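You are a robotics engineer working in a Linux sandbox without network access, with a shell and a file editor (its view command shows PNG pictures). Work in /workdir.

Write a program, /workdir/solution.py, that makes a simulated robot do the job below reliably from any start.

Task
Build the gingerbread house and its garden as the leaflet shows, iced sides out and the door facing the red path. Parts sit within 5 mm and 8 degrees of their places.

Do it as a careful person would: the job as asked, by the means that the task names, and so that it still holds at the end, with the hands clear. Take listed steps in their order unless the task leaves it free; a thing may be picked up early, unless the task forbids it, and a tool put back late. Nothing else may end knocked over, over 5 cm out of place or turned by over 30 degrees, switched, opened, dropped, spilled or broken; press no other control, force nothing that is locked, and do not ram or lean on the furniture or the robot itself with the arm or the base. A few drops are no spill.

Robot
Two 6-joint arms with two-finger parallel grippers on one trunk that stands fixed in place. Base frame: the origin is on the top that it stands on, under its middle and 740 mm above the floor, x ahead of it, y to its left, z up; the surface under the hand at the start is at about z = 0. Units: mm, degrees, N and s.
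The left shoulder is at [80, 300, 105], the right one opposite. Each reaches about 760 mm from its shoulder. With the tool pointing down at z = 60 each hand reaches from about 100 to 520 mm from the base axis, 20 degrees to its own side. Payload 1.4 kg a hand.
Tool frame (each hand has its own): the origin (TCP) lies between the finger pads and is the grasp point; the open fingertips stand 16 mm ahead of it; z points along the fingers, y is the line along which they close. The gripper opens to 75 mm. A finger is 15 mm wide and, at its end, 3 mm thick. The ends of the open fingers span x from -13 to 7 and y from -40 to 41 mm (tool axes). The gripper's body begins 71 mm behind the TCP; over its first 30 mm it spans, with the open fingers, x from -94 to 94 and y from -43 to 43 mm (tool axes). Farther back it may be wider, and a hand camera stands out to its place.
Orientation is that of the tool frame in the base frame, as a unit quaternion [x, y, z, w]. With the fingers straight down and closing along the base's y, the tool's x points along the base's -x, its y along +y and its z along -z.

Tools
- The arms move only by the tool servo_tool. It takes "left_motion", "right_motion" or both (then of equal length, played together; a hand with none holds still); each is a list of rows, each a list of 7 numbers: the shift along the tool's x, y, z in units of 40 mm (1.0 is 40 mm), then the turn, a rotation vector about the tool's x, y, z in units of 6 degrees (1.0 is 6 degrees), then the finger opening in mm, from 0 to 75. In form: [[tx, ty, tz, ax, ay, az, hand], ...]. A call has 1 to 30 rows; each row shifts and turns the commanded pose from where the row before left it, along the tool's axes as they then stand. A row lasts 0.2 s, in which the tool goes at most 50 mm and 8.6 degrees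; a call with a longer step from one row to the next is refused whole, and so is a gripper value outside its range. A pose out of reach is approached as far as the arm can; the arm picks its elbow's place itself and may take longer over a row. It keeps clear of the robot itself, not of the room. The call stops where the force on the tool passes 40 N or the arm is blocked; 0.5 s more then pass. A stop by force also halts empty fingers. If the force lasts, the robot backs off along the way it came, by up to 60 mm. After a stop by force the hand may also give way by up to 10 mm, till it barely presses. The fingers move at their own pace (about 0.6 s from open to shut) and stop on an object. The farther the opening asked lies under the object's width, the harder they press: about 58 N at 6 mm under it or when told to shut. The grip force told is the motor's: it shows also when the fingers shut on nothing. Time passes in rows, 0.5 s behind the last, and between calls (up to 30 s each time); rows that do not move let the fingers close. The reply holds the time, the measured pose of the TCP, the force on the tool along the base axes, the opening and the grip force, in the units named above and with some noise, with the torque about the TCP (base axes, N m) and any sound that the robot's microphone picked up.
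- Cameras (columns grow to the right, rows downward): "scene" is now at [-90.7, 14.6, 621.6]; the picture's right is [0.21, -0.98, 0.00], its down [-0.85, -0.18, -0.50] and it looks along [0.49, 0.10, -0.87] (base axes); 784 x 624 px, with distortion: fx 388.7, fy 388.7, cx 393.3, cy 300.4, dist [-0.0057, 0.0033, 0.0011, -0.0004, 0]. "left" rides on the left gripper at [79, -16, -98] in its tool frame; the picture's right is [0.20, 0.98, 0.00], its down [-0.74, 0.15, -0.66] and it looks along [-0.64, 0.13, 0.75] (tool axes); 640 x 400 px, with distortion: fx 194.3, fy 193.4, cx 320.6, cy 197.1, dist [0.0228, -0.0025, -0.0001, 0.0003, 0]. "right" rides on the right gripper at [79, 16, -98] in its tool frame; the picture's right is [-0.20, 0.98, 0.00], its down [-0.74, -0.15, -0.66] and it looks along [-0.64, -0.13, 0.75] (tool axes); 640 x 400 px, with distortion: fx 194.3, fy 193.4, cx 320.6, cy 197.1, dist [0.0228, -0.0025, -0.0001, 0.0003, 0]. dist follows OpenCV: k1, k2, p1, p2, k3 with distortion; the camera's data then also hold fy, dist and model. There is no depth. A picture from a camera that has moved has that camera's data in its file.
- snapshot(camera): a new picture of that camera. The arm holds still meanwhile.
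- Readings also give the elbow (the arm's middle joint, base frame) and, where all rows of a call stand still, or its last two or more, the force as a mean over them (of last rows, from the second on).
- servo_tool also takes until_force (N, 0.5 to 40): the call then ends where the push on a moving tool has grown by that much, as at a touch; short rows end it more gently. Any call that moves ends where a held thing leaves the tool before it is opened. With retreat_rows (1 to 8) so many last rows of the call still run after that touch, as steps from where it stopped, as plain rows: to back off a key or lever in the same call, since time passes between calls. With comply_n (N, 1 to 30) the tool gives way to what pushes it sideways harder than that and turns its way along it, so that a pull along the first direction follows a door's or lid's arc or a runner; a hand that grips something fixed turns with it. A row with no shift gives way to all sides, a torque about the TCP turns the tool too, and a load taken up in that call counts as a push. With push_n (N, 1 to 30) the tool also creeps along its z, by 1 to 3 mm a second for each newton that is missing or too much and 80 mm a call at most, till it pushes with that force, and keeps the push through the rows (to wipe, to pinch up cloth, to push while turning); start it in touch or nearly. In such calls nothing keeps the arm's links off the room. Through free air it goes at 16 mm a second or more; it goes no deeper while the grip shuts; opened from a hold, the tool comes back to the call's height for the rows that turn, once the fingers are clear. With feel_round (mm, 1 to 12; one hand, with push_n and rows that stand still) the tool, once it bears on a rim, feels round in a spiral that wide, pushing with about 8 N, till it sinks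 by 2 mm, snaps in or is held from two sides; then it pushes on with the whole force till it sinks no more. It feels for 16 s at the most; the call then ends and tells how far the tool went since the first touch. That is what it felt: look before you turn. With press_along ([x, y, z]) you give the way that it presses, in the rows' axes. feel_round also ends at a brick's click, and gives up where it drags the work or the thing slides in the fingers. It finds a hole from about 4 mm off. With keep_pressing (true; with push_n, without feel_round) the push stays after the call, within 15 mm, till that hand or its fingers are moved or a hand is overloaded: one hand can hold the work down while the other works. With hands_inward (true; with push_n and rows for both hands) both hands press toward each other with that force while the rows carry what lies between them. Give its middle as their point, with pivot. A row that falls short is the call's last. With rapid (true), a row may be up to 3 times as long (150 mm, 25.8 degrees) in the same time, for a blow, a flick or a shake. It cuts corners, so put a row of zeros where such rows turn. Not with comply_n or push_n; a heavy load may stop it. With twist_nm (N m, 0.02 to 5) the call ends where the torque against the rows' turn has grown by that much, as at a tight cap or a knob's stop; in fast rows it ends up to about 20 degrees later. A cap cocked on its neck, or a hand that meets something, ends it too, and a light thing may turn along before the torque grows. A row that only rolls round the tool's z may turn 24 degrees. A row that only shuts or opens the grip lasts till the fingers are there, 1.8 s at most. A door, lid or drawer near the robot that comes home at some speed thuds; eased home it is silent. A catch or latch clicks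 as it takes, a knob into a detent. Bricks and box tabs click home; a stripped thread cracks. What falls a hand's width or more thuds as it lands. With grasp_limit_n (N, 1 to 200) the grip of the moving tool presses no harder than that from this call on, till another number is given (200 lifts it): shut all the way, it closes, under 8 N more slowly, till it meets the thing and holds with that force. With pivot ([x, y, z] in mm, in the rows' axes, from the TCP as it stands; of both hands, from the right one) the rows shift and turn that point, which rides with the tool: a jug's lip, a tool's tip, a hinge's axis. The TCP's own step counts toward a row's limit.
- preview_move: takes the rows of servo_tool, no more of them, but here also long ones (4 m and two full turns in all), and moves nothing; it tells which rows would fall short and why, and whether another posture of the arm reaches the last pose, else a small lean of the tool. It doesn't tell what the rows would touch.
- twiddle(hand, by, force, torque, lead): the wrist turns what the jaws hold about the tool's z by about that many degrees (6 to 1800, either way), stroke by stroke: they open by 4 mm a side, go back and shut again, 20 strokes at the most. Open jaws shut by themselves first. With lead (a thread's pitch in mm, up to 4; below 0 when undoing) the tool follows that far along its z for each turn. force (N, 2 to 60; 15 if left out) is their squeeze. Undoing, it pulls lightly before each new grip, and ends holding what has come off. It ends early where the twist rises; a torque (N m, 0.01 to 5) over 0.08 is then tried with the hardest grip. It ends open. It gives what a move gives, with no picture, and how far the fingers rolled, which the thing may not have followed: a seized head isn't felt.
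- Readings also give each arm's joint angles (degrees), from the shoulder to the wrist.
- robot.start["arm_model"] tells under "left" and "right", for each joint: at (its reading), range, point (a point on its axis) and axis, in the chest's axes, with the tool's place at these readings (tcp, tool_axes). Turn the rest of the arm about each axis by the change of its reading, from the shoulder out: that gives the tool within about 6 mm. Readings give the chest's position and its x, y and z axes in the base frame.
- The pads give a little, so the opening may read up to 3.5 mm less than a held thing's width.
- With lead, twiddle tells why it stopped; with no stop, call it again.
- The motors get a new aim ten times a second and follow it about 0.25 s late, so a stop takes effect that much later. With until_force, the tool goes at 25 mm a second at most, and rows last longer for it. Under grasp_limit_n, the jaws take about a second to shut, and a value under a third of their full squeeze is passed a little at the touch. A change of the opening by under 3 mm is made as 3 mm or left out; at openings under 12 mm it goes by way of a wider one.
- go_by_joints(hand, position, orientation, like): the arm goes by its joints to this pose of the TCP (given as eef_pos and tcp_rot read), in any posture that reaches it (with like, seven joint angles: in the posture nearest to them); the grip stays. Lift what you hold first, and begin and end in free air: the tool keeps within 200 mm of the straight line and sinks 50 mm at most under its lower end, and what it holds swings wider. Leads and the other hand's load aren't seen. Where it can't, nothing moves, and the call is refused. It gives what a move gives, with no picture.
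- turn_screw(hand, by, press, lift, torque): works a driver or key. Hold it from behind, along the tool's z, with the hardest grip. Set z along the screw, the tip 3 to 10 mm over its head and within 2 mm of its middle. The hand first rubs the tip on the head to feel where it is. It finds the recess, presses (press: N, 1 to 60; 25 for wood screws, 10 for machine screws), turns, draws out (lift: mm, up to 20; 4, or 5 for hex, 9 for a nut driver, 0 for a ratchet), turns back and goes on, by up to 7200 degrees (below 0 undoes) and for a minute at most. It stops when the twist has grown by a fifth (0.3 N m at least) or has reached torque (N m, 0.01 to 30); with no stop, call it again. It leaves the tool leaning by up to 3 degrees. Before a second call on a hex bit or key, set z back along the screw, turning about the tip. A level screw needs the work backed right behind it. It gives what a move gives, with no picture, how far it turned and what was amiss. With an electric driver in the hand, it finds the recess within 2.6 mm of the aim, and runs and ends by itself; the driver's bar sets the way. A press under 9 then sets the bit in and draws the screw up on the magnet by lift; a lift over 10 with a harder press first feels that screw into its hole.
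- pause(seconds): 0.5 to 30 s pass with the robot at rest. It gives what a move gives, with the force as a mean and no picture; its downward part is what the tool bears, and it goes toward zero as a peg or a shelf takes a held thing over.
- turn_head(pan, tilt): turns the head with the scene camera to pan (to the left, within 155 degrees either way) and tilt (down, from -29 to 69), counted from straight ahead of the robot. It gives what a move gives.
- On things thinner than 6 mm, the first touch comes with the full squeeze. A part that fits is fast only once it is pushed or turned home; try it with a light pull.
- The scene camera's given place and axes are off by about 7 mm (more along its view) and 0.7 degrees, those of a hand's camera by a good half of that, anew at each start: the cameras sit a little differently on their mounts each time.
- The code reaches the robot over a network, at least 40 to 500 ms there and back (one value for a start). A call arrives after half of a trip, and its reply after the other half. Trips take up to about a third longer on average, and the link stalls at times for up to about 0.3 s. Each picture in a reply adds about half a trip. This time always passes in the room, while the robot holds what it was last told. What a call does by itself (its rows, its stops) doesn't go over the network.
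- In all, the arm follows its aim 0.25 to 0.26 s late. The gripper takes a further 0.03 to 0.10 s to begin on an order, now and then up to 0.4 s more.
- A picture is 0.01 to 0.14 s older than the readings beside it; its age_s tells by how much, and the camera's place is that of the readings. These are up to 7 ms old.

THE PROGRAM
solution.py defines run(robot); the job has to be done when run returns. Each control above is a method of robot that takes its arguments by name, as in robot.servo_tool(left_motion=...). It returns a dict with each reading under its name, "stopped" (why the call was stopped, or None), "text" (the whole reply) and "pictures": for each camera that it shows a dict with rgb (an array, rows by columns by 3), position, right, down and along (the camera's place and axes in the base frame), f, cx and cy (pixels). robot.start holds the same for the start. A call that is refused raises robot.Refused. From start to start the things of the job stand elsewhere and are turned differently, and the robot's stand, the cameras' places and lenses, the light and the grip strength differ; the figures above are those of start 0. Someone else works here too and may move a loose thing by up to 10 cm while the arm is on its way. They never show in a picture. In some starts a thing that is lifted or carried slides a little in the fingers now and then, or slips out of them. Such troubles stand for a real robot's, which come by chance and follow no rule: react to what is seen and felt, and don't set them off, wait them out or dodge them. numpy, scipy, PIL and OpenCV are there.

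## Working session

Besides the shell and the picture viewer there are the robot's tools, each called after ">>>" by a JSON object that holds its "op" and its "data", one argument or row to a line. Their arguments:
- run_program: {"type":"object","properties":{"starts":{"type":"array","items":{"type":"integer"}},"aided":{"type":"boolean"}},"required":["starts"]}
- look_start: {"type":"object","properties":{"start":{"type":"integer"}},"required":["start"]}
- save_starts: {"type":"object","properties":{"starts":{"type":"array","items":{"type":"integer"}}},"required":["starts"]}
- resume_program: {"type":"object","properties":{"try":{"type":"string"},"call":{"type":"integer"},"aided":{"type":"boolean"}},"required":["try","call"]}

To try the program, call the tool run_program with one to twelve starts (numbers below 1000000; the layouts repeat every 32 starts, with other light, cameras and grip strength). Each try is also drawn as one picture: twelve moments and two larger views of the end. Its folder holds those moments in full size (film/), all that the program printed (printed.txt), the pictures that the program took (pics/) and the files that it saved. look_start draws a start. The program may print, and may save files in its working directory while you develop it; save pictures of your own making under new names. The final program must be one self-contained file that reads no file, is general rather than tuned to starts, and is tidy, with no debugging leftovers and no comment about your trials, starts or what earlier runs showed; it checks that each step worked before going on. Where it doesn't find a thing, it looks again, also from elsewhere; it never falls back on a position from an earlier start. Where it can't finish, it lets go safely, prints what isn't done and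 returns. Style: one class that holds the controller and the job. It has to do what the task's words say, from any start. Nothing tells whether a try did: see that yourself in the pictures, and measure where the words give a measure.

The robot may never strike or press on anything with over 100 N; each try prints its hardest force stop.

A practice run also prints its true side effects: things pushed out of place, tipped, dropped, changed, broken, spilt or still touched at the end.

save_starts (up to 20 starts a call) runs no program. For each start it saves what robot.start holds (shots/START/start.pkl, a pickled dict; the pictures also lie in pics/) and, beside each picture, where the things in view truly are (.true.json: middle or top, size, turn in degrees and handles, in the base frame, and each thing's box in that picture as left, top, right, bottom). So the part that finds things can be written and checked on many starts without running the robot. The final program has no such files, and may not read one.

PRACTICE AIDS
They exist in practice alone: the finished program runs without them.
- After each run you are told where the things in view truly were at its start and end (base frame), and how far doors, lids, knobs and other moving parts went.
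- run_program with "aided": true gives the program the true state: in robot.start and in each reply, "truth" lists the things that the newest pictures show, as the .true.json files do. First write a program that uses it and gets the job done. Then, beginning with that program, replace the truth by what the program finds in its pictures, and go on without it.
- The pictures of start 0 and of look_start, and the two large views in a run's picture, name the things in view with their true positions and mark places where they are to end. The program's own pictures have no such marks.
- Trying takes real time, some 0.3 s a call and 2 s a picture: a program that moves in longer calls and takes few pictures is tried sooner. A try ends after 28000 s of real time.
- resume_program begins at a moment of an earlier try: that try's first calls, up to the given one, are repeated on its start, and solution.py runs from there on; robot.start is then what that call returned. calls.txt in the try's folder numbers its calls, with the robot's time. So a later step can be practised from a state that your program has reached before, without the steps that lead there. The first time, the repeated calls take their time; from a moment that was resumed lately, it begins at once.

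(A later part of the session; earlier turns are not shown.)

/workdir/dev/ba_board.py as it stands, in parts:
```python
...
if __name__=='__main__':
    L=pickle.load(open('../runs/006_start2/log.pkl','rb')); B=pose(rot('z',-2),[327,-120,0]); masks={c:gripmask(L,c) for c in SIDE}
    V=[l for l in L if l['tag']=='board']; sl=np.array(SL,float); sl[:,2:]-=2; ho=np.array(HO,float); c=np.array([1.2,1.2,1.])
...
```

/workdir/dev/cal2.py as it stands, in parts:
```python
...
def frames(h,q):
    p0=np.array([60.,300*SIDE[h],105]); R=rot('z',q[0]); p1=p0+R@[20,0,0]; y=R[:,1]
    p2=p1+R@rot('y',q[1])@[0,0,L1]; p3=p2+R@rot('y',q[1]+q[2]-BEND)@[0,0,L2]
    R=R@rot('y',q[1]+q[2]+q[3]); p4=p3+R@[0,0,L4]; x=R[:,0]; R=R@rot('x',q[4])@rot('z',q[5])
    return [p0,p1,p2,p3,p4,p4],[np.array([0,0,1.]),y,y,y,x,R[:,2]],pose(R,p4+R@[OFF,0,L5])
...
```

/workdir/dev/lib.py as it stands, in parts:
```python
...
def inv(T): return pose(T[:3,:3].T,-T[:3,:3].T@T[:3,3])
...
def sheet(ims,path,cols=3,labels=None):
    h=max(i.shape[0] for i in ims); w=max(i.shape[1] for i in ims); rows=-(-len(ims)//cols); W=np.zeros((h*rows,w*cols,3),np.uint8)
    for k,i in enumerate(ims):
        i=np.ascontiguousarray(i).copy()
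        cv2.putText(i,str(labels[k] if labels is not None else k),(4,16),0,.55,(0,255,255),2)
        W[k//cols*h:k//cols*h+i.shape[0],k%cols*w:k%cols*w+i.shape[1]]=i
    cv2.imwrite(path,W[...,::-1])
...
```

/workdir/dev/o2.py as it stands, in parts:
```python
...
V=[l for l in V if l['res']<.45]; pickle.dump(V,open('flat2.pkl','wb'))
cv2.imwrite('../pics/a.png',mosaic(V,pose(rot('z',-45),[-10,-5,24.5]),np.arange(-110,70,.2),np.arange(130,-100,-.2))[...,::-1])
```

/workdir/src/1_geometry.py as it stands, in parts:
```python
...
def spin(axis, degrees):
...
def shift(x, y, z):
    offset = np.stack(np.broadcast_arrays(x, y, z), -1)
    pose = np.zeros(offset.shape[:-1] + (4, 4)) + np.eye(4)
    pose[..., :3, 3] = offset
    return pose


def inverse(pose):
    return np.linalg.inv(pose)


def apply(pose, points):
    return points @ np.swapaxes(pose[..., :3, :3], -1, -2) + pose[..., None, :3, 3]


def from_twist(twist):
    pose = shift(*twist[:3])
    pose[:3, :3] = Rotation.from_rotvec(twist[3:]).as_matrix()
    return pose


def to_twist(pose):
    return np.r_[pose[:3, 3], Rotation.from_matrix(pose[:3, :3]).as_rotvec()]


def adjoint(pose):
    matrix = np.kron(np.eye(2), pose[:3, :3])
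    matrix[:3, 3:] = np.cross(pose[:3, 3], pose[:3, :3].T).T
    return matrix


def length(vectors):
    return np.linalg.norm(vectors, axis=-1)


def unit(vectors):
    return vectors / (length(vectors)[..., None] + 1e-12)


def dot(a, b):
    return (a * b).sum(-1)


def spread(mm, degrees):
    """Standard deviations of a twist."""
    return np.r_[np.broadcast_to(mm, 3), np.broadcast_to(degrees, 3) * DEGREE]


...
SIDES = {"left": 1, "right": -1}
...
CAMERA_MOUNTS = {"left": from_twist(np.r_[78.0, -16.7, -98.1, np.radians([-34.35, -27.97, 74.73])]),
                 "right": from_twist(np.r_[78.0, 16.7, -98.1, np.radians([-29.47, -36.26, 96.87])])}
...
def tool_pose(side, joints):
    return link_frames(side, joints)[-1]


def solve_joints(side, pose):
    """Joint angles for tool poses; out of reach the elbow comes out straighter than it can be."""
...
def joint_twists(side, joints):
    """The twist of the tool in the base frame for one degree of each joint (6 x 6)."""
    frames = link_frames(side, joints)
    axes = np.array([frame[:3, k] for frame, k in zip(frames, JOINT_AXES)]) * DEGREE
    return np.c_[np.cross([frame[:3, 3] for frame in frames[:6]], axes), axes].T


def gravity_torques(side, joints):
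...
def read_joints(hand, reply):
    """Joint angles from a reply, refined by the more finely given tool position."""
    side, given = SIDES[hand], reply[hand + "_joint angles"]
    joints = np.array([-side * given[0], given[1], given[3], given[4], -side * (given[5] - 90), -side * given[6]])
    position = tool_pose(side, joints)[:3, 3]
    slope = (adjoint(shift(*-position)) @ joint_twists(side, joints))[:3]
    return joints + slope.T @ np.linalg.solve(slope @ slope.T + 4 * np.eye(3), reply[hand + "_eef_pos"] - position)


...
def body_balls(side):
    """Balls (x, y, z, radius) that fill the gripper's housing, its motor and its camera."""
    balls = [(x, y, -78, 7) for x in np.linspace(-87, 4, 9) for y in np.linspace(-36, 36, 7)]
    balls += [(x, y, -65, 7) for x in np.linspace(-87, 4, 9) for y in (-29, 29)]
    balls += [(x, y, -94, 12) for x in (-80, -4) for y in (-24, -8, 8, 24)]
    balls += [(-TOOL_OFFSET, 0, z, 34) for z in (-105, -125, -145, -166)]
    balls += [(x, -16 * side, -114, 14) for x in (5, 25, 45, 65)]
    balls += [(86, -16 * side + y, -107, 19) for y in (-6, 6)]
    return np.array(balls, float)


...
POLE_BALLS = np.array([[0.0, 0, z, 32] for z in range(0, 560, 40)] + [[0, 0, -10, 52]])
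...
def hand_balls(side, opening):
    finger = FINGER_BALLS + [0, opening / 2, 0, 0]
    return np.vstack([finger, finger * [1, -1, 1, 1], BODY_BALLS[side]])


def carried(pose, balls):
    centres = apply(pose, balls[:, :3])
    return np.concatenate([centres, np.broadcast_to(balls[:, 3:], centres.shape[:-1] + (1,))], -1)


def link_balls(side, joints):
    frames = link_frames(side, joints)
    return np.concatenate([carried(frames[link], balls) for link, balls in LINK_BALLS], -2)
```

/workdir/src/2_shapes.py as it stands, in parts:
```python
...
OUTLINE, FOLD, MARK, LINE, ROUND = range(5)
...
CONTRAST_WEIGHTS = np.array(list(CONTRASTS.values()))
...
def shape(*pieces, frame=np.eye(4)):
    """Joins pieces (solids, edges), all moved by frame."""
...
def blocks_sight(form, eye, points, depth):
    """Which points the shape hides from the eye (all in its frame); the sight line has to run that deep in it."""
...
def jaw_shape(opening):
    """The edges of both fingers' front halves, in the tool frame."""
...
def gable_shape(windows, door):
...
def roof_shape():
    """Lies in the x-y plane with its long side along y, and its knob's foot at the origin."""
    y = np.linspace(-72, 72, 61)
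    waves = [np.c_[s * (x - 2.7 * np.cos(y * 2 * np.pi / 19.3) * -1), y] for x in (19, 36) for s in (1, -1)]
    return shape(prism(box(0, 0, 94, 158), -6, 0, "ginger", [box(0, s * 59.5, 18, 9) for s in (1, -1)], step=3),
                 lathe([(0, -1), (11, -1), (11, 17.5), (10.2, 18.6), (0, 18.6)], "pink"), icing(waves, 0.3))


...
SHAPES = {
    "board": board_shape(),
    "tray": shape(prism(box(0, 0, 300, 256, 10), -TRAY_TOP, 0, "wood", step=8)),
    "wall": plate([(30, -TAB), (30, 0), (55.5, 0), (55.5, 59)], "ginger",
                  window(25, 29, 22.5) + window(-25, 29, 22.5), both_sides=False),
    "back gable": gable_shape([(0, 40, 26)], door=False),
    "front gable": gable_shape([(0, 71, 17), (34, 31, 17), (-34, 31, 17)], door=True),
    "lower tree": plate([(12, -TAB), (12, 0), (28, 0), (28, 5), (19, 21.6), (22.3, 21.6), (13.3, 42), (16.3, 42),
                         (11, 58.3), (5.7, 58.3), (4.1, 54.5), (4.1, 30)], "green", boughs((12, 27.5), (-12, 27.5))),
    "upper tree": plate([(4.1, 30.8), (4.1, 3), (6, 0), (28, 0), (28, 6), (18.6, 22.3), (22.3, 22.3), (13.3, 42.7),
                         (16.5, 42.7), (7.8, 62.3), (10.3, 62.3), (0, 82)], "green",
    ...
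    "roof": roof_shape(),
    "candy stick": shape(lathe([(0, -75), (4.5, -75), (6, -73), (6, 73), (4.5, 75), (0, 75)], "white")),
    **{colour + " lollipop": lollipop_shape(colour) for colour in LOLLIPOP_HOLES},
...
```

View /workdir/pics/a.png

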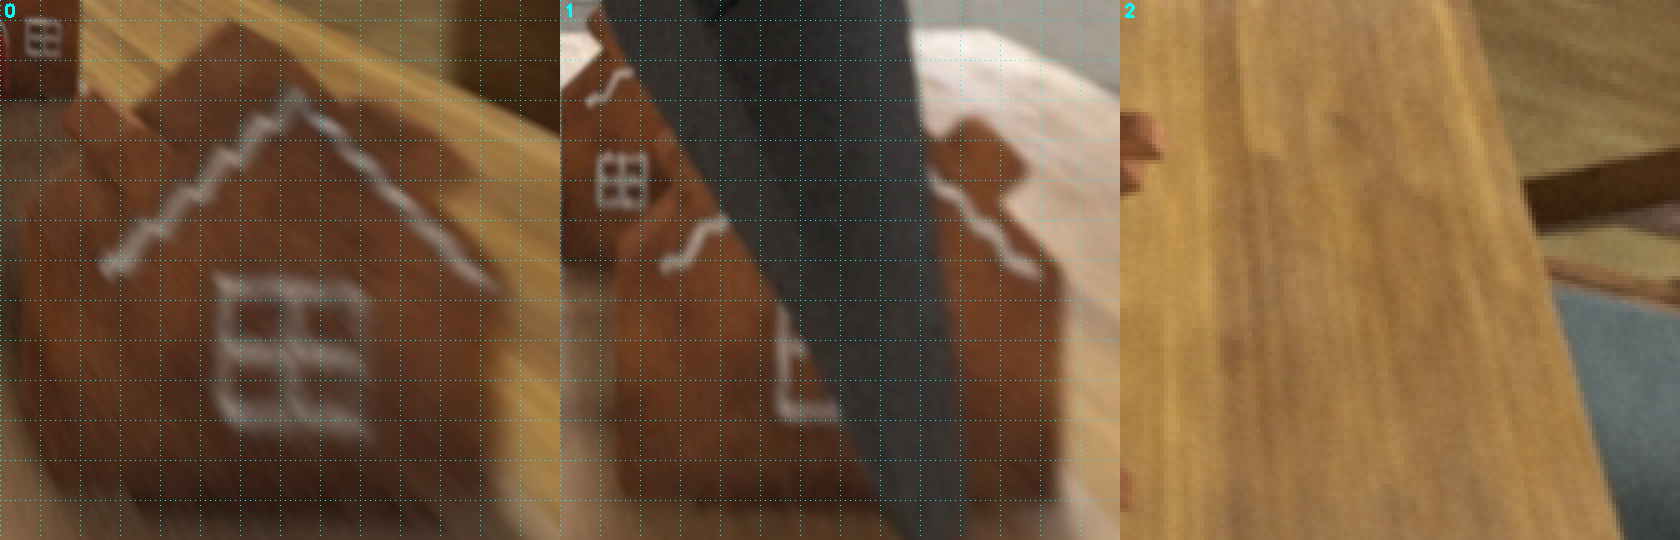

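```bash
cd /workdir/src; python - <<'E'
s=open('2_shapes.py').read()
s=s.replace("gable_shape([(0, 40, 26)], door=False)","gable_shape([(0, 37, 30)], door=False)")
s=s.replace("np.c_[s * (x - 2.7 * np.cos(y * 2 * np.pi / 19.3) * -1), y] for x in (19, 36)","np.c_[s * (x + 2.7 * np.cos(y * 2 * np.pi / 19.3)), y] for x in (18.8, 36)")
open('2_shapes.py','w').write(s)
s=open('1_geometry.py').read()
s=s.replace("for y in (-29, 29)]\n","for y in (-29, 29)]\n    balls += [(3, y, -65, 7) for y in np.linspace(-20, 20, 5)]\n")
open('1_geometry.py','w').write(s)
E
cat > 3_vision.py <<'E'
# ---------------------------------------------------------------- pictures

CHANNEL_MIX = np.array([[0.33, 0.33, 0.33], [1.3, -1.3, 0], [0, 0.5, -0.5]], np.float32)


def make_view(picture, camera):
    image = cv2.GaussianBlur(np.asarray(picture["rgb"], np.float32), (0, 0), 0.6)
    focal = np.array([picture["f"], picture.get("fy", picture["f"])])
    return Record(camera=camera, image=image, log=np.log(cv2.GaussianBlur(image, (0, 0), 0.6) + 12), maps={},
                  focal=focal, centre=np.array([picture["cx"], picture["cy"]]),
                  distortion=np.asarray(picture.get("dist", np.zeros(5)), float))


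def picture_pose(picture):
    pose = shift(*picture["position"])
    pose[:3, :3] = Rotation.from_matrix(np.transpose([picture[k] for k in ("right", "down", "along")])).as_matrix()
    return pose


def project(view, points):
    x, y = np.moveaxis(np.clip(points[..., :2] / np.maximum(points[..., 2:], 1e-3), -2.4, 2.4), -1, 0)
    k1, k2, p1, p2, k3 = view.distortion
    r = x * x + y * y
    gain = 1 + r * (k1 + r * (k2 + r * k3))
    bent = [x * gain + 2 * p1 * x * y + p2 * (r + 2 * x * x), y * gain + p1 * (r + 2 * y * y) + 2 * p2 * x * y]
    return np.stack(bent, -1) * view.focal + view.centre


def sight_lines(view, pixels):
    matrix = np.array([[view.focal[0], 0, view.centre[0]], [0, view.focal[1], view.centre[1]], [0, 0, 1]])
    flat = cv2.undistortPoints(np.asarray(pixels, float).reshape(-1, 1, 2), matrix, view.distortion).reshape(-1, 2)
    return np.c_[flat, np.ones(len(flat))]


def in_picture(view, points, border=5):
    pixels = project(view, points)
    inside = (pixels > border) & (pixels < np.array(view.image.shape[1::-1]) - 1 - border)
    return inside.all(-1) & (points[..., 2] > 25)


def sample(image, pixels):
    return cv2.remap(image, pixels.astype(np.float32), None, cv2.INTER_LINEAR, borderMode=cv2.BORDER_REPLICATE)


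def linearise(view, pose, edges):
    """Pixels of edge samples, their outward normals, their pixels per mm, and the pixels' slopes by the twist."""
    points = apply(pose, edges["point"])
    pixels = project(view, points)
    slopes = np.stack([project(view, points + 0.1 * axis) - pixels for axis in pose[:3, :3].T], -1) / 0.1
    along, out = (np.einsum("nij,nj->ni", slopes, edges[name]) for name in ("along", "out"))
    normals = unit(along[:, ::-1] * [1, -1])
    normals *= np.where(dot(normals, out) < 0, -1, 1)[:, None]
    return pixels, normals, length(along), np.concatenate([slopes, np.cross(edges["point"][:, None], slopes)], -1)


def facing_edges(view, pose, edges, most):
    """The edge samples that a camera could see, spread evenly over the picture; silhouettes become OUTLINE."""
    sight = inverse(pose)[:3, 3] - edges["point"]
    scale = view.focal[0] / length(sight)
    sight = unit(sight)
    face, flank, kind = dot(edges["face"], sight), dot(edges["flank"], sight), edges["kind"]
    silhouette = (face > 0) != (flank > 0)
    shows = np.select([kind == MARK, kind == LINE, kind == FOLD],
                      [face > 0.02, face * scale > 0.12, silhouette | (np.minimum(face, flank) * scale > 0.45)], silhouette)
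    shows &= in_picture(view, apply(pose, edges["point"]))
    edges, sight, silhouette = edges[shows], sight[shows], silhouette[shows]
    smooth = edges["kind"] == ROUND
    edges["along"][smooth] = unit(np.cross(edges["out"][smooth], sight[smooth]))
    edges["kind"][silhouette | (edges["kind"] == MARK)] = OUTLINE
    share = np.minimum(linearise(view, pose, edges)[2] * edges["step"] / 2.5, 1)
    share *= min(1, most / (share.sum() + 1))
    return edges[np.diff(np.floor(np.cumsum(share)), prepend=0) > 0]


def gradient(image):
    return np.stack([cv2.Sobel(image, -1, 1, 0), cv2.Sobel(image, -1, 0, 1)], -1) / 8


def response_map(view, key, blur):
    """Two channels per pixel: a colour's unit gradient, the doubled direction of any edge, or white lines."""
    if (key, blur) not in view.maps:
        if blur:
            response = cv2.GaussianBlur(response_map(view, key, 0), (0, 0), blur)
        elif key == "line":
            ridge = cv2.morphologyEx(view.log[..., 2].copy(), cv2.MORPH_TOPHAT, np.ones((7, 7), np.uint8))
            ridge = 1.3 * ridge ** 2 / (ridge ** 2 + 0.1) - 0.15
            response = np.dstack([ridge, ridge])
        elif key == "any":
            gx, gy = np.moveaxis(gradient(view.log @ CHANNEL_MIX.T), -1, 0)
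            xx, yy, xy = dot(gx, gx), dot(gy, gy), dot(gx, gy)
            response = np.dstack([xx - yy, 2 * xy]) / (xx + yy + 0.05 ** 2)[..., None]
        else:
            slope = gradient(view.log @ CONTRAST_WEIGHTS[key].astype(np.float32))
            response = slope / np.sqrt(dot(slope, slope) + 0.07 ** 2)[..., None]
        view.maps[key, blur] = response
    return view.maps[key, blur]


def edge_score(view, edges, normals, pixels, blur):
    """The mean response at the pixels (guesses x samples x 2) for each guess."""
    kind = edges["kind"]
    doubled = np.c_[normals[:, 0] ** 2 - normals[:, 1] ** 2, 2 * normals[:, 0] * normals[:, 1]]
    groups = [("any", kind != LINE, 0.45 * doubled), ("line", kind == LINE, np.full_like(normals, 0.5))]
    groups += [(c, (kind == OUTLINE) & (edges["colour"] == c), -0.7 * normals) for c in np.unique(edges["colour"])]
    score = np.zeros(len(pixels))
    for key, chosen, weights in groups:
        if chosen.any():
            values = sample(response_map(view, key, blur), pixels[:, chosen])
            score += values.reshape(len(pixels), -1) @ weights[chosen].ravel().astype(np.float32)
    return score / len(edges)


def search_edges(view, pose, root, edges, random):
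    """A coarse-to-fine random search for the best state; the twist is root @ state, the prior a unit Gaussian."""
    best, elite = np.zeros(6), np.zeros((1, 6))
    blur, first = None, True
    while blur != 0.7:
        pixels, normals, _, slopes = linearise(view, pose @ from_twist(root @ best), edges)
        slopes = slopes @ root
        _, gains, axes = np.linalg.svd(np.einsum("ni,nij->nj", normals, slopes), full_matrices=False)
        gains /= np.sqrt(len(edges))
        if blur is None:
            blur = next((b for b in (5.6, 2.8, 1.4) if gains[0] > 2.2 * b), 0.7)
        else:
            blur /= 2
        for reach in (2.0, 1.0):
            width = np.minimum(0.5, reach * blur / (gains + 1e-6)) / 2 if not first else np.full(6, 1.2)
            guesses = elite[random.integers(len(elite), size=1500 if first else 500)]
            guesses = np.vstack([elite, guesses + random.normal(size=guesses.shape) * width @ axes])
            moved = (guesses - best) @ slopes.reshape(-1, 6).T + pixels.ravel()
            scores = edge_score(view, edges, normals, moved.reshape(len(guesses), -1, 2), blur)
            elite = guesses[np.argsort(0.004 * dot(guesses, guesses) / (0.3 + blur) - scores)[:12]]
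            first = False
        best = elite[0]
    return best


def measure_edges(view, edges, pixels, normals, reach):
    """Offset along its normal and strength (0 to 1) of the likeliest edge near each sample."""
    steps = np.arange(-5.5, 5.6, 0.5)
    lines = pixels[:, None] + steps[:, None] * normals[:, None]
    profile = np.mean([sample(view.image, lines + k * (normals[:, ::-1] * [1, -1])[:, None]) for k in (-1, 0, 1)], 0)
    profile = profile / (profile[:, 6:-6].mean(1, keepdims=True) + 12)
    slope = profile[:, 4:-2] - profile[:, 2:-4]
    signed = -dot(slope, CONTRAST_WEIGHTS[edges["colour"]][:, None])
    unsigned = length(slope @ CHANNEL_MIX.T)
    outline = np.maximum(signed, 0) + 0.6 * unsigned * np.clip(1.6 + signed / (0.5 * unsigned + 0.02), 0.1, 1)
    ridge = 0.5 * (profile[:, 3:-3] - (profile[:, :-6] + profile[:, 6:]) / 2)[..., 1:].mean(-1)
    kind = edges["kind"][:, None]
    response = np.select([kind == OUTLINE, kind == LINE], [outline, np.maximum(ridge, 0)], 0.6 * unsigned)
    before, here, after = response[:, :-2], response[:, 1:-1], response[:, 2:]
    offsets = steps[4:-4] + 0.25 * np.clip((after - before) / np.maximum(2 * here - before - after, 1e-6), -1, 1)
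    strength = here ** 2 / (here ** 2 + 0.05 ** 2) * ((here >= before) & (here > after))
    choice = np.arange(len(edges)), np.argmax(strength * here ** 0.3 * np.exp(-0.5 * (offsets / reach) ** 2), 1)
    return offsets[choice], strength[choice]


def fit_edges(view, pose, root, visible, random):
    """Fits a shape, seen at about this pose, to the picture; visible(pose) gives the edge samples in sight."""
    edges = visible(pose)
    if len(edges) < 12:
        return None
    state = search_edges(view, pose, root, edges[::len(edges) // 160 + 1], random)
    for step, reach in enumerate((2.0, 1.5, 1.2, 1.0, 1.0)):
        now = pose @ from_twist(root @ state)
        if step in (0, 2):
            edges = visible(now)
            if len(edges) < 12:
                return None
        pixels, normals, _, slopes = linearise(view, now, edges)
        slopes = np.einsum("ni,nij->nj", normals, slopes)
        offsets, strength = measure_edges(view, edges, pixels, normals, reach)
        share = np.where(edges["kind"] == FOLD, 0.5, 1.0)
        white, change = slopes @ root, np.zeros(6)
        for _ in range(3):
            weights = share * strength / (1 + ((offsets - white @ change) / (0.6 * reach)) ** 2) ** 2
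            weights *= min(1, 50 / len(edges)) / 0.4 ** 2
            information = white.T * weights @ white
            change = np.linalg.solve(information + np.eye(6), white.T @ (weights * offsets) - state)
        state = state + change
    hits = strength * np.exp(-0.5 * ((offsets - white @ change) / 0.7) ** 2)
    return Record(state=state, information=slopes.T * weights @ slopes, edges=edges, hits=hits,
                  quality=share @ hits / share.sum(), evidence=share @ (hits - 0.4) - 0.25 * state @ state)


def behind_balls(eye, points, balls):
    rays = points - eye
    centres = balls[:, :3] - eye
    nearest = np.clip(unit(rays) @ centres.T, 0, length(rays)[:, None] - 1)
    gaps = dot(centres, centres) - 2 * nearest * (unit(rays) @ centres.T) + nearest ** 2
    return (gaps < (balls[:, 3] + 0.6) ** 2).any(1)


E
cat > 5_filter.py <<'E'
# ---------------------------------------------------------------- the controller and the job

# An arm's errors, per joint: offset, sag per N m, change over the range, play; then the twist of its foot.
JOINT_PLAY = np.array([0.16, 0.07, 0.07, 0.12, 0.2, 0.15])
ARM_SPREAD = np.r_[[1.2, 1.2, 1.2, 2, 2, 3.5], [0.01, 0.1, 0.2, 0.8, 2, 2], [0.3] * 6, JOINT_PLAY, spread(1.5, 0.2)]
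JOINT_MIDDLE = np.array([0.0, 25, 75, 60, 0, 0])
FIT_FLOOR = np.diag(spread(0.12, 0.15) ** 2)


class Builder:
    def __init__(self, robot):
        self.robot, self.reply = robot, robot.start
        self.random = np.random.default_rng(0)
        self.covariance = np.zeros((0, 0))
        self.frames, self.things, self.arms = [], {}, {}
        for hand, side in SIDES.items():
            joints = read_joints(hand, self.reply)
            arm = self.add_frame(hand, None, ARM_SPREAD, side=side, errors=np.zeros(len(ARM_SPREAD)), joints=joints,
                                 command=joints, opening=75.0, width=75.0, held=None)
            arm.camera = self.add_frame(hand, arm, spread(2.8, 0.45), CAMERA_MOUNTS[hand], white=None)
            arm.jaws = self.add_frame("jaws", arm, spread(0.25, 0.4))
            self.arms[hand] = arm
        self.head = self.add_frame("head", None, spread(1e-3, 1e-3))
        self.scene = self.add_frame("scene", self.head, spread((5, 5, 9), 0.7), white=None)

    # ------------------------------------------------------------ what is where

    def add_frame(self, name, parent, deviations, pose=np.eye(4), errors=None, **more):
        """Adds an arm, a camera or a thing to the filter; its error is a twist in its own frame."""
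        start = len(self.covariance)
        frame = Record(name=name, parent=parent, pose=pose, errors=errors, at=slice(start, start + len(deviations)), **more)
        self.covariance = np.pad(self.covariance, (0, len(deviations)))
        self.frames.append(frame)
        self.loosen(frame, deviations)
        return frame

    def loosen(self, frame, deviations):
        self.covariance[frame.at, frame.at] += np.diag(deviations ** 2)

    def reset(self, frame, parent, pose, deviations):
        """Forgets a thing's pose and takes this one, relative to the parent."""
        frame.parent, frame.pose = parent, pose
        self.covariance[frame.at] = self.covariance[:, frame.at] = 0
        self.loosen(frame, deviations)

    def attach(self, frame, parent):
        """Lets a thing move with another parent from now on."""
        world = self.where(frame)
        mapping = adjoint(inverse(world)) @ (self.twists(frame) - self.twists(parent))
        self.covariance[frame.at] = mapping @ self.covariance
        self.covariance[:, frame.at] = self.covariance @ mapping.T
        frame.parent, frame.pose = parent, inverse(self.where(parent)) @ world

    def error_basis(self, arm, joints):
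        terms = (np.ones(6), gravity_torques(arm.side, joints), (joints - JOINT_MIDDLE) / 50, np.ones(6))
        return np.hstack([np.diag(term) for term in terms])

    def joint_error(self, arm, joints):
        return self.error_basis(arm, joints) @ arm.errors[:24]

    def where(self, frame):
        if frame is None:
            return np.eye(4)
        if frame.errors is None:
            return self.where(frame.parent) @ frame.pose
        return from_twist(frame.errors[24:]) @ tool_pose(frame.side, frame.joints + self.joint_error(frame, frame.joints))

    def twists(self, frame):
        """How each of the filter's errors moves the frame, as twists in the base frame."""
        if frame is None:
            return np.zeros((6, len(self.covariance)))
        matrix = self.twists(frame.parent)
        if frame.errors is None:
            matrix[:, frame.at] = adjoint(self.where(frame))
        else:
            by_joint = joint_twists(frame.side, frame.joints) @ self.error_basis(frame, frame.joints)
            matrix[:, frame.at] = np.hstack([by_joint, np.eye(6)])
        return matrix

    def relative_errors(self, frame, reference):
        """How each of the filter's errors moves the frame against the reference, in the frame's axes."""
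        return adjoint(inverse(self.where(frame))) @ (self.twists(frame) - self.twists(reference))

    def doubt(self, frame, reference):
        mapping = self.relative_errors(frame, reference)
        return mapping @ self.covariance @ mapping.T

    def correct(self, mapping, twist, information):
        """Takes in that the twist given by mapping is best estimated as this one, with that much new information."""
        shared = self.covariance @ mapping.T
        prior = mapping @ shared + 1e-12 * np.eye(6)
        change = shared @ np.linalg.solve(prior, twist)
        self.covariance -= shared @ np.linalg.solve(np.eye(6) + information @ prior, information) @ shared.T
        self.covariance = (self.covariance + self.covariance.T) / 2
        for frame in self.frames:
            if frame.errors is None:
                frame.pose = frame.pose @ from_twist(change[frame.at])
            else:
                frame.errors = frame.errors + change[frame.at]

    def track_arm(self, arm, joints):
        """Takes new joint readings; the play of the joints is known less the farther they have moved."""
        kept = np.exp(-np.abs(joints - arm.joints).max() / 12)
        play = slice(arm.at.start + 18, arm.at.start + 24)
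        self.covariance[play] *= kept
        self.covariance[:, play] *= kept
        self.covariance[play, play] += np.diag((1 - kept ** 2) * JOINT_PLAY ** 2)
        arm.errors[18:24] *= kept
        arm.joints = joints

    # ------------------------------------------------------------ seeing

    def known(self):
        return [thing for thing in self.things.values() if thing.found]

    def arm_balls(self, arm):
        hand = carried(self.where(arm), hand_balls(arm.side, arm.width))
        return np.vstack([hand, link_balls(arm.side, arm.joints)])

    def obstruction(self, view, thing):
        """A test for which points (base frame) are hidden by the robot or by things other than this one."""
        eye = self.where(view.camera)[:3, 3]
        balls = np.vstack([POLE_BALLS] + [self.arm_balls(arm) for arm in self.arms.values() if arm.jaws is not thing])
        balls = balls[length(balls[:, :3] - eye) > balls[:, 3] + 45]
        others = [(other.shape, inverse(self.where(other))) for other in self.known() if other is not thing]

        def hidden(points):
            blocked = behind_balls(eye, points, balls)
            for form, local in others:
                blocked |= blocks_sight(form, (local @ np.r_[eye, 1])[:3], apply(local, points), -0.3)
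            return blocked | (points[:, 2] < -2)
        return hidden

    def fit(self, view, thing, hidden=None):
        """Fits the thing's edges to the picture, within what is known of its pose; changes nothing."""
        camera, hidden = self.where(view.camera), hidden or self.obstruction(view, thing)
        root = np.linalg.cholesky(self.doubt(thing, view.camera) + 1e-12 * np.eye(6))

        def visible(pose):
            edges = facing_edges(view, pose, thing.shape.edges, 400)
            edges = edges[~blocks_sight(thing.shape, inverse(pose)[:3, 3], edges["point"], 0.6)]
            return edges[~hidden(apply(camera @ pose, edges["point"]))]

        result = fit_edges(view, inverse(camera) @ self.where(thing), root, visible, self.random)
        if result:
            result.twist = root @ result.state
        return result

    def accept(self, view, thing, result):
        information = result.information @ np.linalg.inv(np.eye(6) + FIT_FLOOR @ result.information)
        self.correct(self.relative_errors(thing, view.camera), result.twist, information)

    def observe(self, view, thing):
        """Updates the thing from the picture. True if it was seen, False if it is missing, None if out of sight."""
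        result = self.fit(view, thing)
        if result is None:
            return None
        if result.quality > 0.5:
            self.accept(view, thing, result)
        return bool(result.quality > 0.5)

    def take_view(self, camera, picture=None):
        picture = picture or self.robot.snapshot(camera=camera.name)["pictures"][camera.name]
        if camera is self.scene:
            self.head.pose = picture_pose(picture)
        else:
            arm = camera.parent
            self.track_arm(arm, solve_joints(arm.side, picture_pose(picture) @ inverse(CAMERA_MOUNTS[arm.name])))
        return make_view(picture, camera)

    def add_thing(self, name, form):
        thing = self.add_frame(name, None, spread(1, 1), shape=SHAPES[form], form=form, found=False, placed=False)
        self.things[name] = thing
        return thing

E
cat > ../dev/mk.py <<'E'
import glob
def build(skip=()):
    s=''.join(open(f).read() for f in sorted(glob.glob('/workdir/src/[0-9]*.py')) if not any(k in f for k in skip))
    open('/workdir/dev/house.py','w').write(s)
if __name__=='__main__': build()
E
cat > ../dev/viz.py <<'E'
from house import *
from lib import sheet
import pickle, time
np.set_printoptions(precision=2,suppress=True,linewidth=170)
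def dots(view,pose,res):
    return project(view,apply(pose@from_twist(res.twist),res.edges['point'])),res.hits,res.edges['kind']
def draw(rgb,D,s=2,crop=None,flip=False,gamma=.8):
    im=cv2.resize(np.asarray(rgb,np.uint8),None,fx=s,fy=s,interpolation=cv2.INTER_CUBIC); im=(255*(im/255)**gamma).astype(np.uint8)
    for px,hits,kind in D:
        for p,h,k in zip(px,hits,kind):
            c=((0,255,0) if k==0 else (0,255,255) if k==1 else (0,0,255)) if h>.45 else (255,0,255); x,y=np.round((p+.5)*s-.5).astype(int); im[max(y-1,0):y+1,max(x-1,0):x+1]=c
    if crop: x0,y0,x1,y1=crop; im=im[int(y0*s):int(y1*s),int(x0*s):int(x1*s)]
    return im[::-1,::-1] if flip else im
E
cd ../dev; cat > t1.py <<'E'
import mk; mk.build()
from viz import *
st=pickle.load(open('../shots/2/start.pkl','rb')); b=Builder(Record(start=st))
def put(name,form,parent,pose,sp):
    t=b.add_thing(name,form); b.reset(t,parent,pose,sp); t.found=True; return t
flat=spread((4,4,.3),(.1,.1,1.5)); slot=spread((1.2,1,.5),(1.5,.5,1))
board=put('board','board',None,shift(327,-120,18)@spin('z',-2),spread((.3,.3,.2),(.1,.1,.3)))
tray=put('tray','tray',None,shift(343,-435,16),flat); rack=put('rack','tray',None,shift(338,175,16)@spin('z',-2),flat)
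for n,f,x,y in (('l1','lower tree',114,96),('l2','lower tree',114,32),('u1','upper tree',114,-32),('u2','upper tree',114,-96),('f1','fence',38,96),('f2','fence',38,32),('man','man',38,-32)): put(n,f,tray,shift(x,y,-12*(f=='upper tree')),slot)
for n,f,y in (('fg','front gable',96),('bg','back gable',32),('w1','wall',-32),('w2','wall',-96)): put(n,f,rack,shift(85,y,0),slot*2)
put('pg','purple gumdrop',tray,shift(-38,32,14),spread(2,1)); put('gg','green gumdrop',tray,shift(-38,-32,14),spread(2,1))
put('stick','candy stick',tray,shift(-108,0,10)@spin('x',90),spread(2,1))
put('r1','roof',None,shift(161,89,25)@spin('z',31)@spin('x',-9)@shift(0,0,-6.3),spread(4,5)); put('r2','roof',None,shift(234,312,28)@spin('z',-2)@spin('x',-11)@shift(0,0,-6.3),spread(4,5))
put('red','red lollipop',None,shift(490,-634,8)@spin('z',140-90)@spin('y',81)@shift(0,0,21.6),spread(4,6))
L=pickle.load(open('../runs/006_start2/log.pkl','rb')); ims={}
for i,l in enumerate(L):
    if l['cam']=='scene': continue
    t0=time.time(); arm=b.arms[l['cam']]
    for a in b.arms.values(): b.track_arm(a,read_joints(a.name,l['read']))
    v=b.take_view(arm.camera,l['pic']); arm.jaws.shape=jaw_shape(75); D=[]; out=[]
    ths=[arm.jaws]+sorted(b.known(),key=lambda t:(t is not board,length(b.where(t)[:3,3]-b.where(arm)[:3,3])))
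    for t in ths:
        if length(b.where(t)[:3,3]-b.where(arm.camera)[:3,3])>330: continue
        r=b.fit(v,t)
        if r:
            D.append(dots(v,inverse(b.where(v.camera))@b.where(t),r)); out.append('%s %d %.2f/%.0f'%(t.name,len(r.edges),r.quality,r.state@r.state))
            if r.quality>.5: b.accept(v,t,r)
    print(i,l['cam'][0],'%.1fs'%(time.time()-t0),' | '.join(out)); ims[i]=draw(l['pic']['rgb'],D,2,(100,0,540,290),True)
for a in b.arms.values(): print(a.errors.reshape(5,6),to_twist(inverse(CAMERA_MOUNTS[a.name])@a.camera.pose)/spread(1,1),to_twist(a.jaws.pose)/spread(1,1))
for t in b.known(): print(t.name,b.where(t)[:3,3],to_twist(t.pose)/spread(1,1))
I=[1,27,31,39,42,45]; sheet([ims[i] for i in I],'../pics/a.png',2,I)
E
python t1.py
```

```text
1 r 0.4s jaws 148 0.50/5 | board 373 0.79/4 | f1 82 0.73/0 | l1 54 0.74/1
2 r 0.2s jaws 147 0.53/4 | board 364 0.82/10 | w2 132 0.75/11
3 r 0.3s jaws 147 0.58/1 | board 366 0.82/5 | f1 53 0.60/0 | w2 41 0.60/26 | pg 45 0.94/4 | rack 22 0.84/1
4 r 0.3s jaws 147 0.57/1 | board 370 0.86/2 | l1 75 0.74/2 | tray 18 0.91/13
5 r 0.2s jaws 147 0.54/0 | board 373 0.79/4
6 r 0.3s jaws 147 0.57/0 | board 383 0.85/3 | f1 52 0.56/2 | l1 127 0.74/4 | tray 24 0.88/2
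7 r 0.2s jaws 147 0.55/0 | board 378 0.85/4
8 r 0.4s jaws 147 0.58/0 | board 360 0.87/1 | f1 155 0.73/1 | l1 76 0.76/1 | f2 133 0.73/4 | tray 51 0.67/11
9 r 0.3s jaws 147 0.53/0 | board 397 0.86/2 | w2 45 0.63/6 | f1 70 0.66/1 | r1 149 0.62/4
10 r 0.3s jaws 147 0.58/0 | board 379 0.86/4 | w2 169 0.35/6 | w1 33 0.61/8 | rack 21 0.88/16
11 r 0.2s jaws 147 0.56/0 | board 387 0.87/3
12 r 0.2s jaws 147 0.51/0 | board 384 0.83/5
13 r 0.2s jaws 147 0.55/0 | board 394 0.85/1
14 r 0.2s jaws 147 0.52/0 | board 385 0.82/3
15 r 0.3s jaws 147 0.55/0 | board 371 0.89/3 | w2 110 0.60/2 | w1 156 0.44/21 | rack 40 0.58/2
16 r 0.2s jaws 147 0.54/0 | board 374 0.82/1
17 r 0.2s jaws 147 0.49/0 | board 398 0.85/1 | w2 59 0.67/2 | r1 232 0.58/4
18 r 0.2s jaws 147 0.54/0 | board 397 0.84/2 | w2 51 0.70/31 | rack 13 0.92/7
19 r 0.2s jaws 147 0.51/0 | board 387 0.84/3
20 r 0.2s jaws 147 0.56/0 | board 347 0.82/1 | f1 62 0.61/1 | w2 200 0.56/1
21 r 0.2s jaws 147 0.54/0 | board 399 0.91/1 | r1 84 0.66/5
22 r 0.2s jaws 147 0.58/0 | board 369 0.78/1 | w2 95 0.69/4
23 r 0.4s jaws 147 0.59/0 | board 381 0.82/2
24 r 0.3s jaws 147 0.56/0 | board 363 0.89/1 | w2 185 0.44/4 | w1 78 0.52/4 | f1 123 0.70/2 | rack 28 0.73/1
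25 r 0.3s jaws 147 0.59/0 | board 382 0.87/4 | w2 162 0.59/1 | l1 96 0.76/3 | tray 22 0.87/1
26 r 0.3s jaws 147 0.53/0 | board 386 0.82/1 | w2 97 0.72/1
27 r 0.4s jaws 147 0.61/0 | board 52 0.75/1 | f2 89 0.60/4 | f1 51 0.78/4 | tray 63 0.61/8 | l2 75 0.80/5 | man 88 0.61/3 | l1 77 0.64/12 | gg 50 0.92/20 | u1 65 0.76/1 | u2 68 0.68/0
28 r 0.3s jaws 147 0.50/0 | l2 113 0.74/2 | l1 91 0.67/3 | u1 138 0.67/1 | man 78 0.49/1 | tray 43 0.70/6 | u2 115 0.80/2
29 r 0.3s jaws 147 0.52/0 | u1 115 0.68/3 | l2 69 0.62/5 | u2 143 0.69/3 | tray 31 0.80/5 | red 55 0.86/1
30 r 0.4s jaws 147 0.58/0 | gg 47 0.95/2 | tray 83 0.77/16 | pg 46 0.63/14 | man 51 0.65/8 | f2 45 0.77/7 | stick 85 0.82/4 | f1 98 0.51/1 | l2 66 0.52/3 | u1 63 0.77/1 | u2 62 0.80/2 | l1 86 0.70/1
31 r 0.4s jaws 147 0.59/0 | board 76 0.71/3 | gg 40 0.94/8 | pg 47 0.65/6 | stick 157 0.79/4 | tray 92 0.59/10 | man 51 0.71/3 | f1 101 0.51/0 | u1 47 0.79/1 | l1 73 0.71/1 | u2 40 0.73/0
32 r 0.4s jaws 147 0.52/0 | f2 90 0.67/2 | man 68 0.56/1 | tray 73 0.76/2 | pg 49 0.68/5 | gg 39 0.91/21 | l2 97 0.75/1 | u1 74 0.68/1 | l1 55 0.71/25 | u2 65 0.79/1 | stick 162 0.76/2
33 r 0.4s jaws 147 0.56/0 | f2 91 0.67/1 | l2 78 0.73/3 | man 67 0.60/4 | tray 55 0.72/3 | u1 64 0.71/1 | f1 105 0.70/2 | l1 52 0.65/0 | u2 92 0.69/7 | red 79 0.72/6
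34 r 0.4s jaws 147 0.50/0 | board 32 0.93/1 | l2 85 0.77/0 | l1 85 0.63/1 | f2 67 0.56/4 | f1 82 0.60/3 | man 59 0.57/0 | tray 113 0.82/6 | u1 66 0.71/1 | pg 37 0.81/1 | u2 54 0.78/0 | stick 102 0.68/2
35 r 0.4s jaws 147 0.53/0 | man 70 0.57/0 | u1 72 0.70/2 | l2 92 0.69/1 | f2 121 0.70/3 | u2 71 0.58/3 | tray 45 0.54/1 | gg 50 0.50/3 | l1 33 0.78/2 | pg 50 0.43/4 | f1 96 0.66/1 | red 19 0.90/0
36 r 0.5s jaws 147 0.51/0 | board 56 0.84/2 | f2 89 0.65/1 | f1 64 0.60/1 | pg 19 0.77/2 | tray 108 0.75/7 | l2 113 0.72/3 | man 67 0.58/0 | l1 92 0.55/2 | gg 30 0.90/3 | u1 84 0.72/0 | stick 63 0.74/1 | u2 64 0.50/1
37 r 0.5s jaws 147 0.54/0 | man 57 0.64/2 | tray 59 0.85/27 | gg 46 0.48/4 | f2 81 0.71/0 | pg 49 0.48/4 | u1 60 0.76/1 | l2 76 0.76/0 | u2 66 0.67/10 | f1 81 0.59/3 | stick 47 0.88/21 | l1 46 0.64/0 | red 91 0.64/5
38 l 0.4s jaws 147 0.54/6 | bg 95 0.65/1 | w1 97 0.83/11 | rack 24 0.23/6 | fg 251 0.63/3 | w2 90 0.47/4
39 l 0.3s jaws 147 0.46/0 | w1 90 0.77/1 | w2 89 0.43/6 | rack 29 0.39/2 | bg 187 0.38/3 | fg 336 0.60/3
40 l 0.3s jaws 147 0.46/1 | w1 161 0.64/2 | w2 107 0.45/2 | bg 64 0.58/9 | rack 24 0.62/4 | r1 127 0.60/9
41 l 0.3s jaws 147 0.39/1 | w1 107 0.69/2 | bg 130 0.55/4 | rack 28 0.58/10 | w2 74 0.49/2 | r2 24 0.67/7
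42 l 0.3s jaws 147 0.48/1 | board 31 0.70/15 | w2 82 0.60/24 | w1 182 0.32/2 | rack 45 0.73/21 | bg 113 0.23/0 | fg 82 0.69/31 | r2 95 0.41/22
43 l 0.3s jaws 147 0.52/1 | rack 58 0.74/6 | bg 88 0.58/6 | r2 224 0.66/49 | w1 60 0.73/6 | fg 72 0.61/0 | r1 33 0.71/7
44 l 0.3s jaws 147 0.46/0 | r2 398 0.71/4 | rack 41 0.87/6 | fg 36 0.66/2 | bg 50 0.62/10 | w1 85 0.72/12
45 l 0.2s jaws 147 0.48/0 | r1 388 0.72/9 | rack 59 0.72/5 | w1 71 0.60/3 | r2 161 0.53/19
46 l 0.3s jaws 147 0.39/0 | fg 108 0.69/4 | bg 129 0.53/2 | rack 53 0.84/9 | w1 66 0.53/1 | r2 129 0.60/2
47 l 0.3s jaws 147 0.49/0 | bg 139 0.63/5 | fg 207 0.58/3 | rack 31 0.77/8 | w1 112 0.49/7 | r2 375 0.67/8
48 l 0.2s jaws 147 0.43/0 | board 393 0.80/5
49 l 0.4s jaws 147 0.45/1 | board 396 0.85/1 | r1 25 0.64/1
50 l 0.3s jaws 147 0.48/0 | board 392 0.85/2 | w2 137 0.56/2 | rack 34 0.70/5
51 l 0.2s jaws 147 0.46/1 | board 387 0.87/6 | w2 34 0.87/4 | rack 17 0.76/5
52 l 0.2s jaws 147 0.45/0 | board 393 0.77/2
53 l 0.2s jaws 147 0.47/0 | board 399 0.84/2 | w2 80 0.53/2 | rack 17 0.81/2
54 l 0.4s jaws 147 0.46/0 | board 384 0.82/2 | w2 108 0.45/4 | rack 18 0.88/2
55 l 0.3s jaws 147 0.48/0 | board 332 0.88/2 | w2 201 0.47/2 | w1 72 0.70/43 | rack 24 0.11/0
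56 l 0.3s jaws 147 0.44/0 | board 399 0.78/3
57 l 0.3s jaws 147 0.46/0 | board 396 0.88/2 | w2 176 0.54/2 | w1 187 0.41/8 | rack 36 0.72/1
58 l 0.2s jaws 147 0.41/1 | board 396 0.81/1 | w2 92 0.48/7 | rack 14 0.87/3
59 l 0.3s jaws 147 0.39/0 | board 285 0.82/1 | w2 106 0.54/4
60 l 0.3s jaws 147 0.44/1 | board 391 0.86/2 | r1 58 0.59/3
61 l 0.3s jaws 147 0.48/0 | board 392 0.83/2 | w2 182 0.41/7 | rack 27 0.86/0
[[-0.01  0.4  -1.02 -0.   -1.03 -3.96]
 [ 0.    0.04  0.15  0.49  1.74  0.52]
 [ 0.14  0.03  0.06  0.04 -0.12 -0.05]
 [-0.15  0.03  0.02 -0.02  0.04  0.1 ]
 [ 0.59  1.88  0.51  0.   -0.01 -0.  ]] [ 0.68 -4.68  0.02 -0.19  0.03  0.61] [-0.07 -0.14 -0.17 -0.02  0.6   0.09]
[[-0.42 -0.53 -1.17  1.15 -0.68 -4.76]
 [ 0.    0.06  0.24  0.83  1.53  1.26]
 [-0.07  0.21  0.17  0.07 -0.16 -0.  ]
 [-0.   -0.    0.    0.    0.    0.  ]
 [ 3.39 -0.36  0.71 -0.01 -0.    0.01]] [ 4.95 -3.84  1.35 -0.01 -0.68  0.13] [ 0.27  0.39 -0.45 -0.05 -0.79 -1.18]
board [ 326.79 -120.     17.64] [ 326.79 -120.     17.64   -0.02   -0.02   -2.07]
tray [ 344.71 -436.16   16.58] [ 344.71 -436.16   16.58    0.15    0.14    0.05]
rack [338.34 176.24  16.29] [338.34 176.24  16.29   0.11   0.13  -2.11]
l1 [ 457.25 -339.36   15.57] [112.62  96.71  -1.    -0.27  -0.04  -0.24]
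l2 [ 457.2  -403.58   15.88] [112.52  32.49  -0.52  -0.9   -0.15  -0.15]
u1 [ 456.74 -467.37    4.18] [112.04 -31.33 -12.05  -0.57   0.25   0.07]
u2 [ 456.85 -531.31    4.47] [112.09 -95.27 -11.59  -0.36   0.23   0.5 ]
f1 [ 381.24 -339.06   15.77] [36.62 97.07 -0.98 -0.1  -0.14  0.07]
f2 [ 381.13 -403.19   15.68] [36.46 32.95 -0.9  -0.37 -0.3  -0.48]
man [ 380.91 -467.23   16.52] [ 36.18 -31.1    0.11  -0.45   0.12  -0.38]
fg [427.49 269.53  16.83] [85.64 96.52  0.55 -0.09 -0.15  0.6 ]
bg [425.66 206.7   16.74] [86.13 33.67  0.58  0.81  0.01  1.05]
w1 [424.43 141.51  15.81] [ 87.31 -31.53  -0.23   0.51  -0.83   0.76]
w2 [421.87  77.03  12.76] [ 87.14 -96.07  -3.15   0.81  -1.08  -0.44]
pg [ 304.73 -403.03   31.34] [-39.98  33.21  14.57   1.52  -0.22  -0.11]
gg [ 304.99 -466.46   32.67] [-39.78 -30.22  16.06   1.12   0.29   0.15]
stick [ 235.25 -434.77   28.22] [-109.48    1.52   11.36   89.39    0.39   -0.41]
r1 [162.75  89.69  20.34] [162.75  89.69  20.34  -1.89  -7.41  30.3 ]
r2 [235.1  312.38  23.33] [235.1  312.38  23.33 -11.12   0.31  -1.92]
red [ 504.97 -619.24   12.62] [ 504.97 -619.24   12.62  -24.22   82.68   46.72]
```

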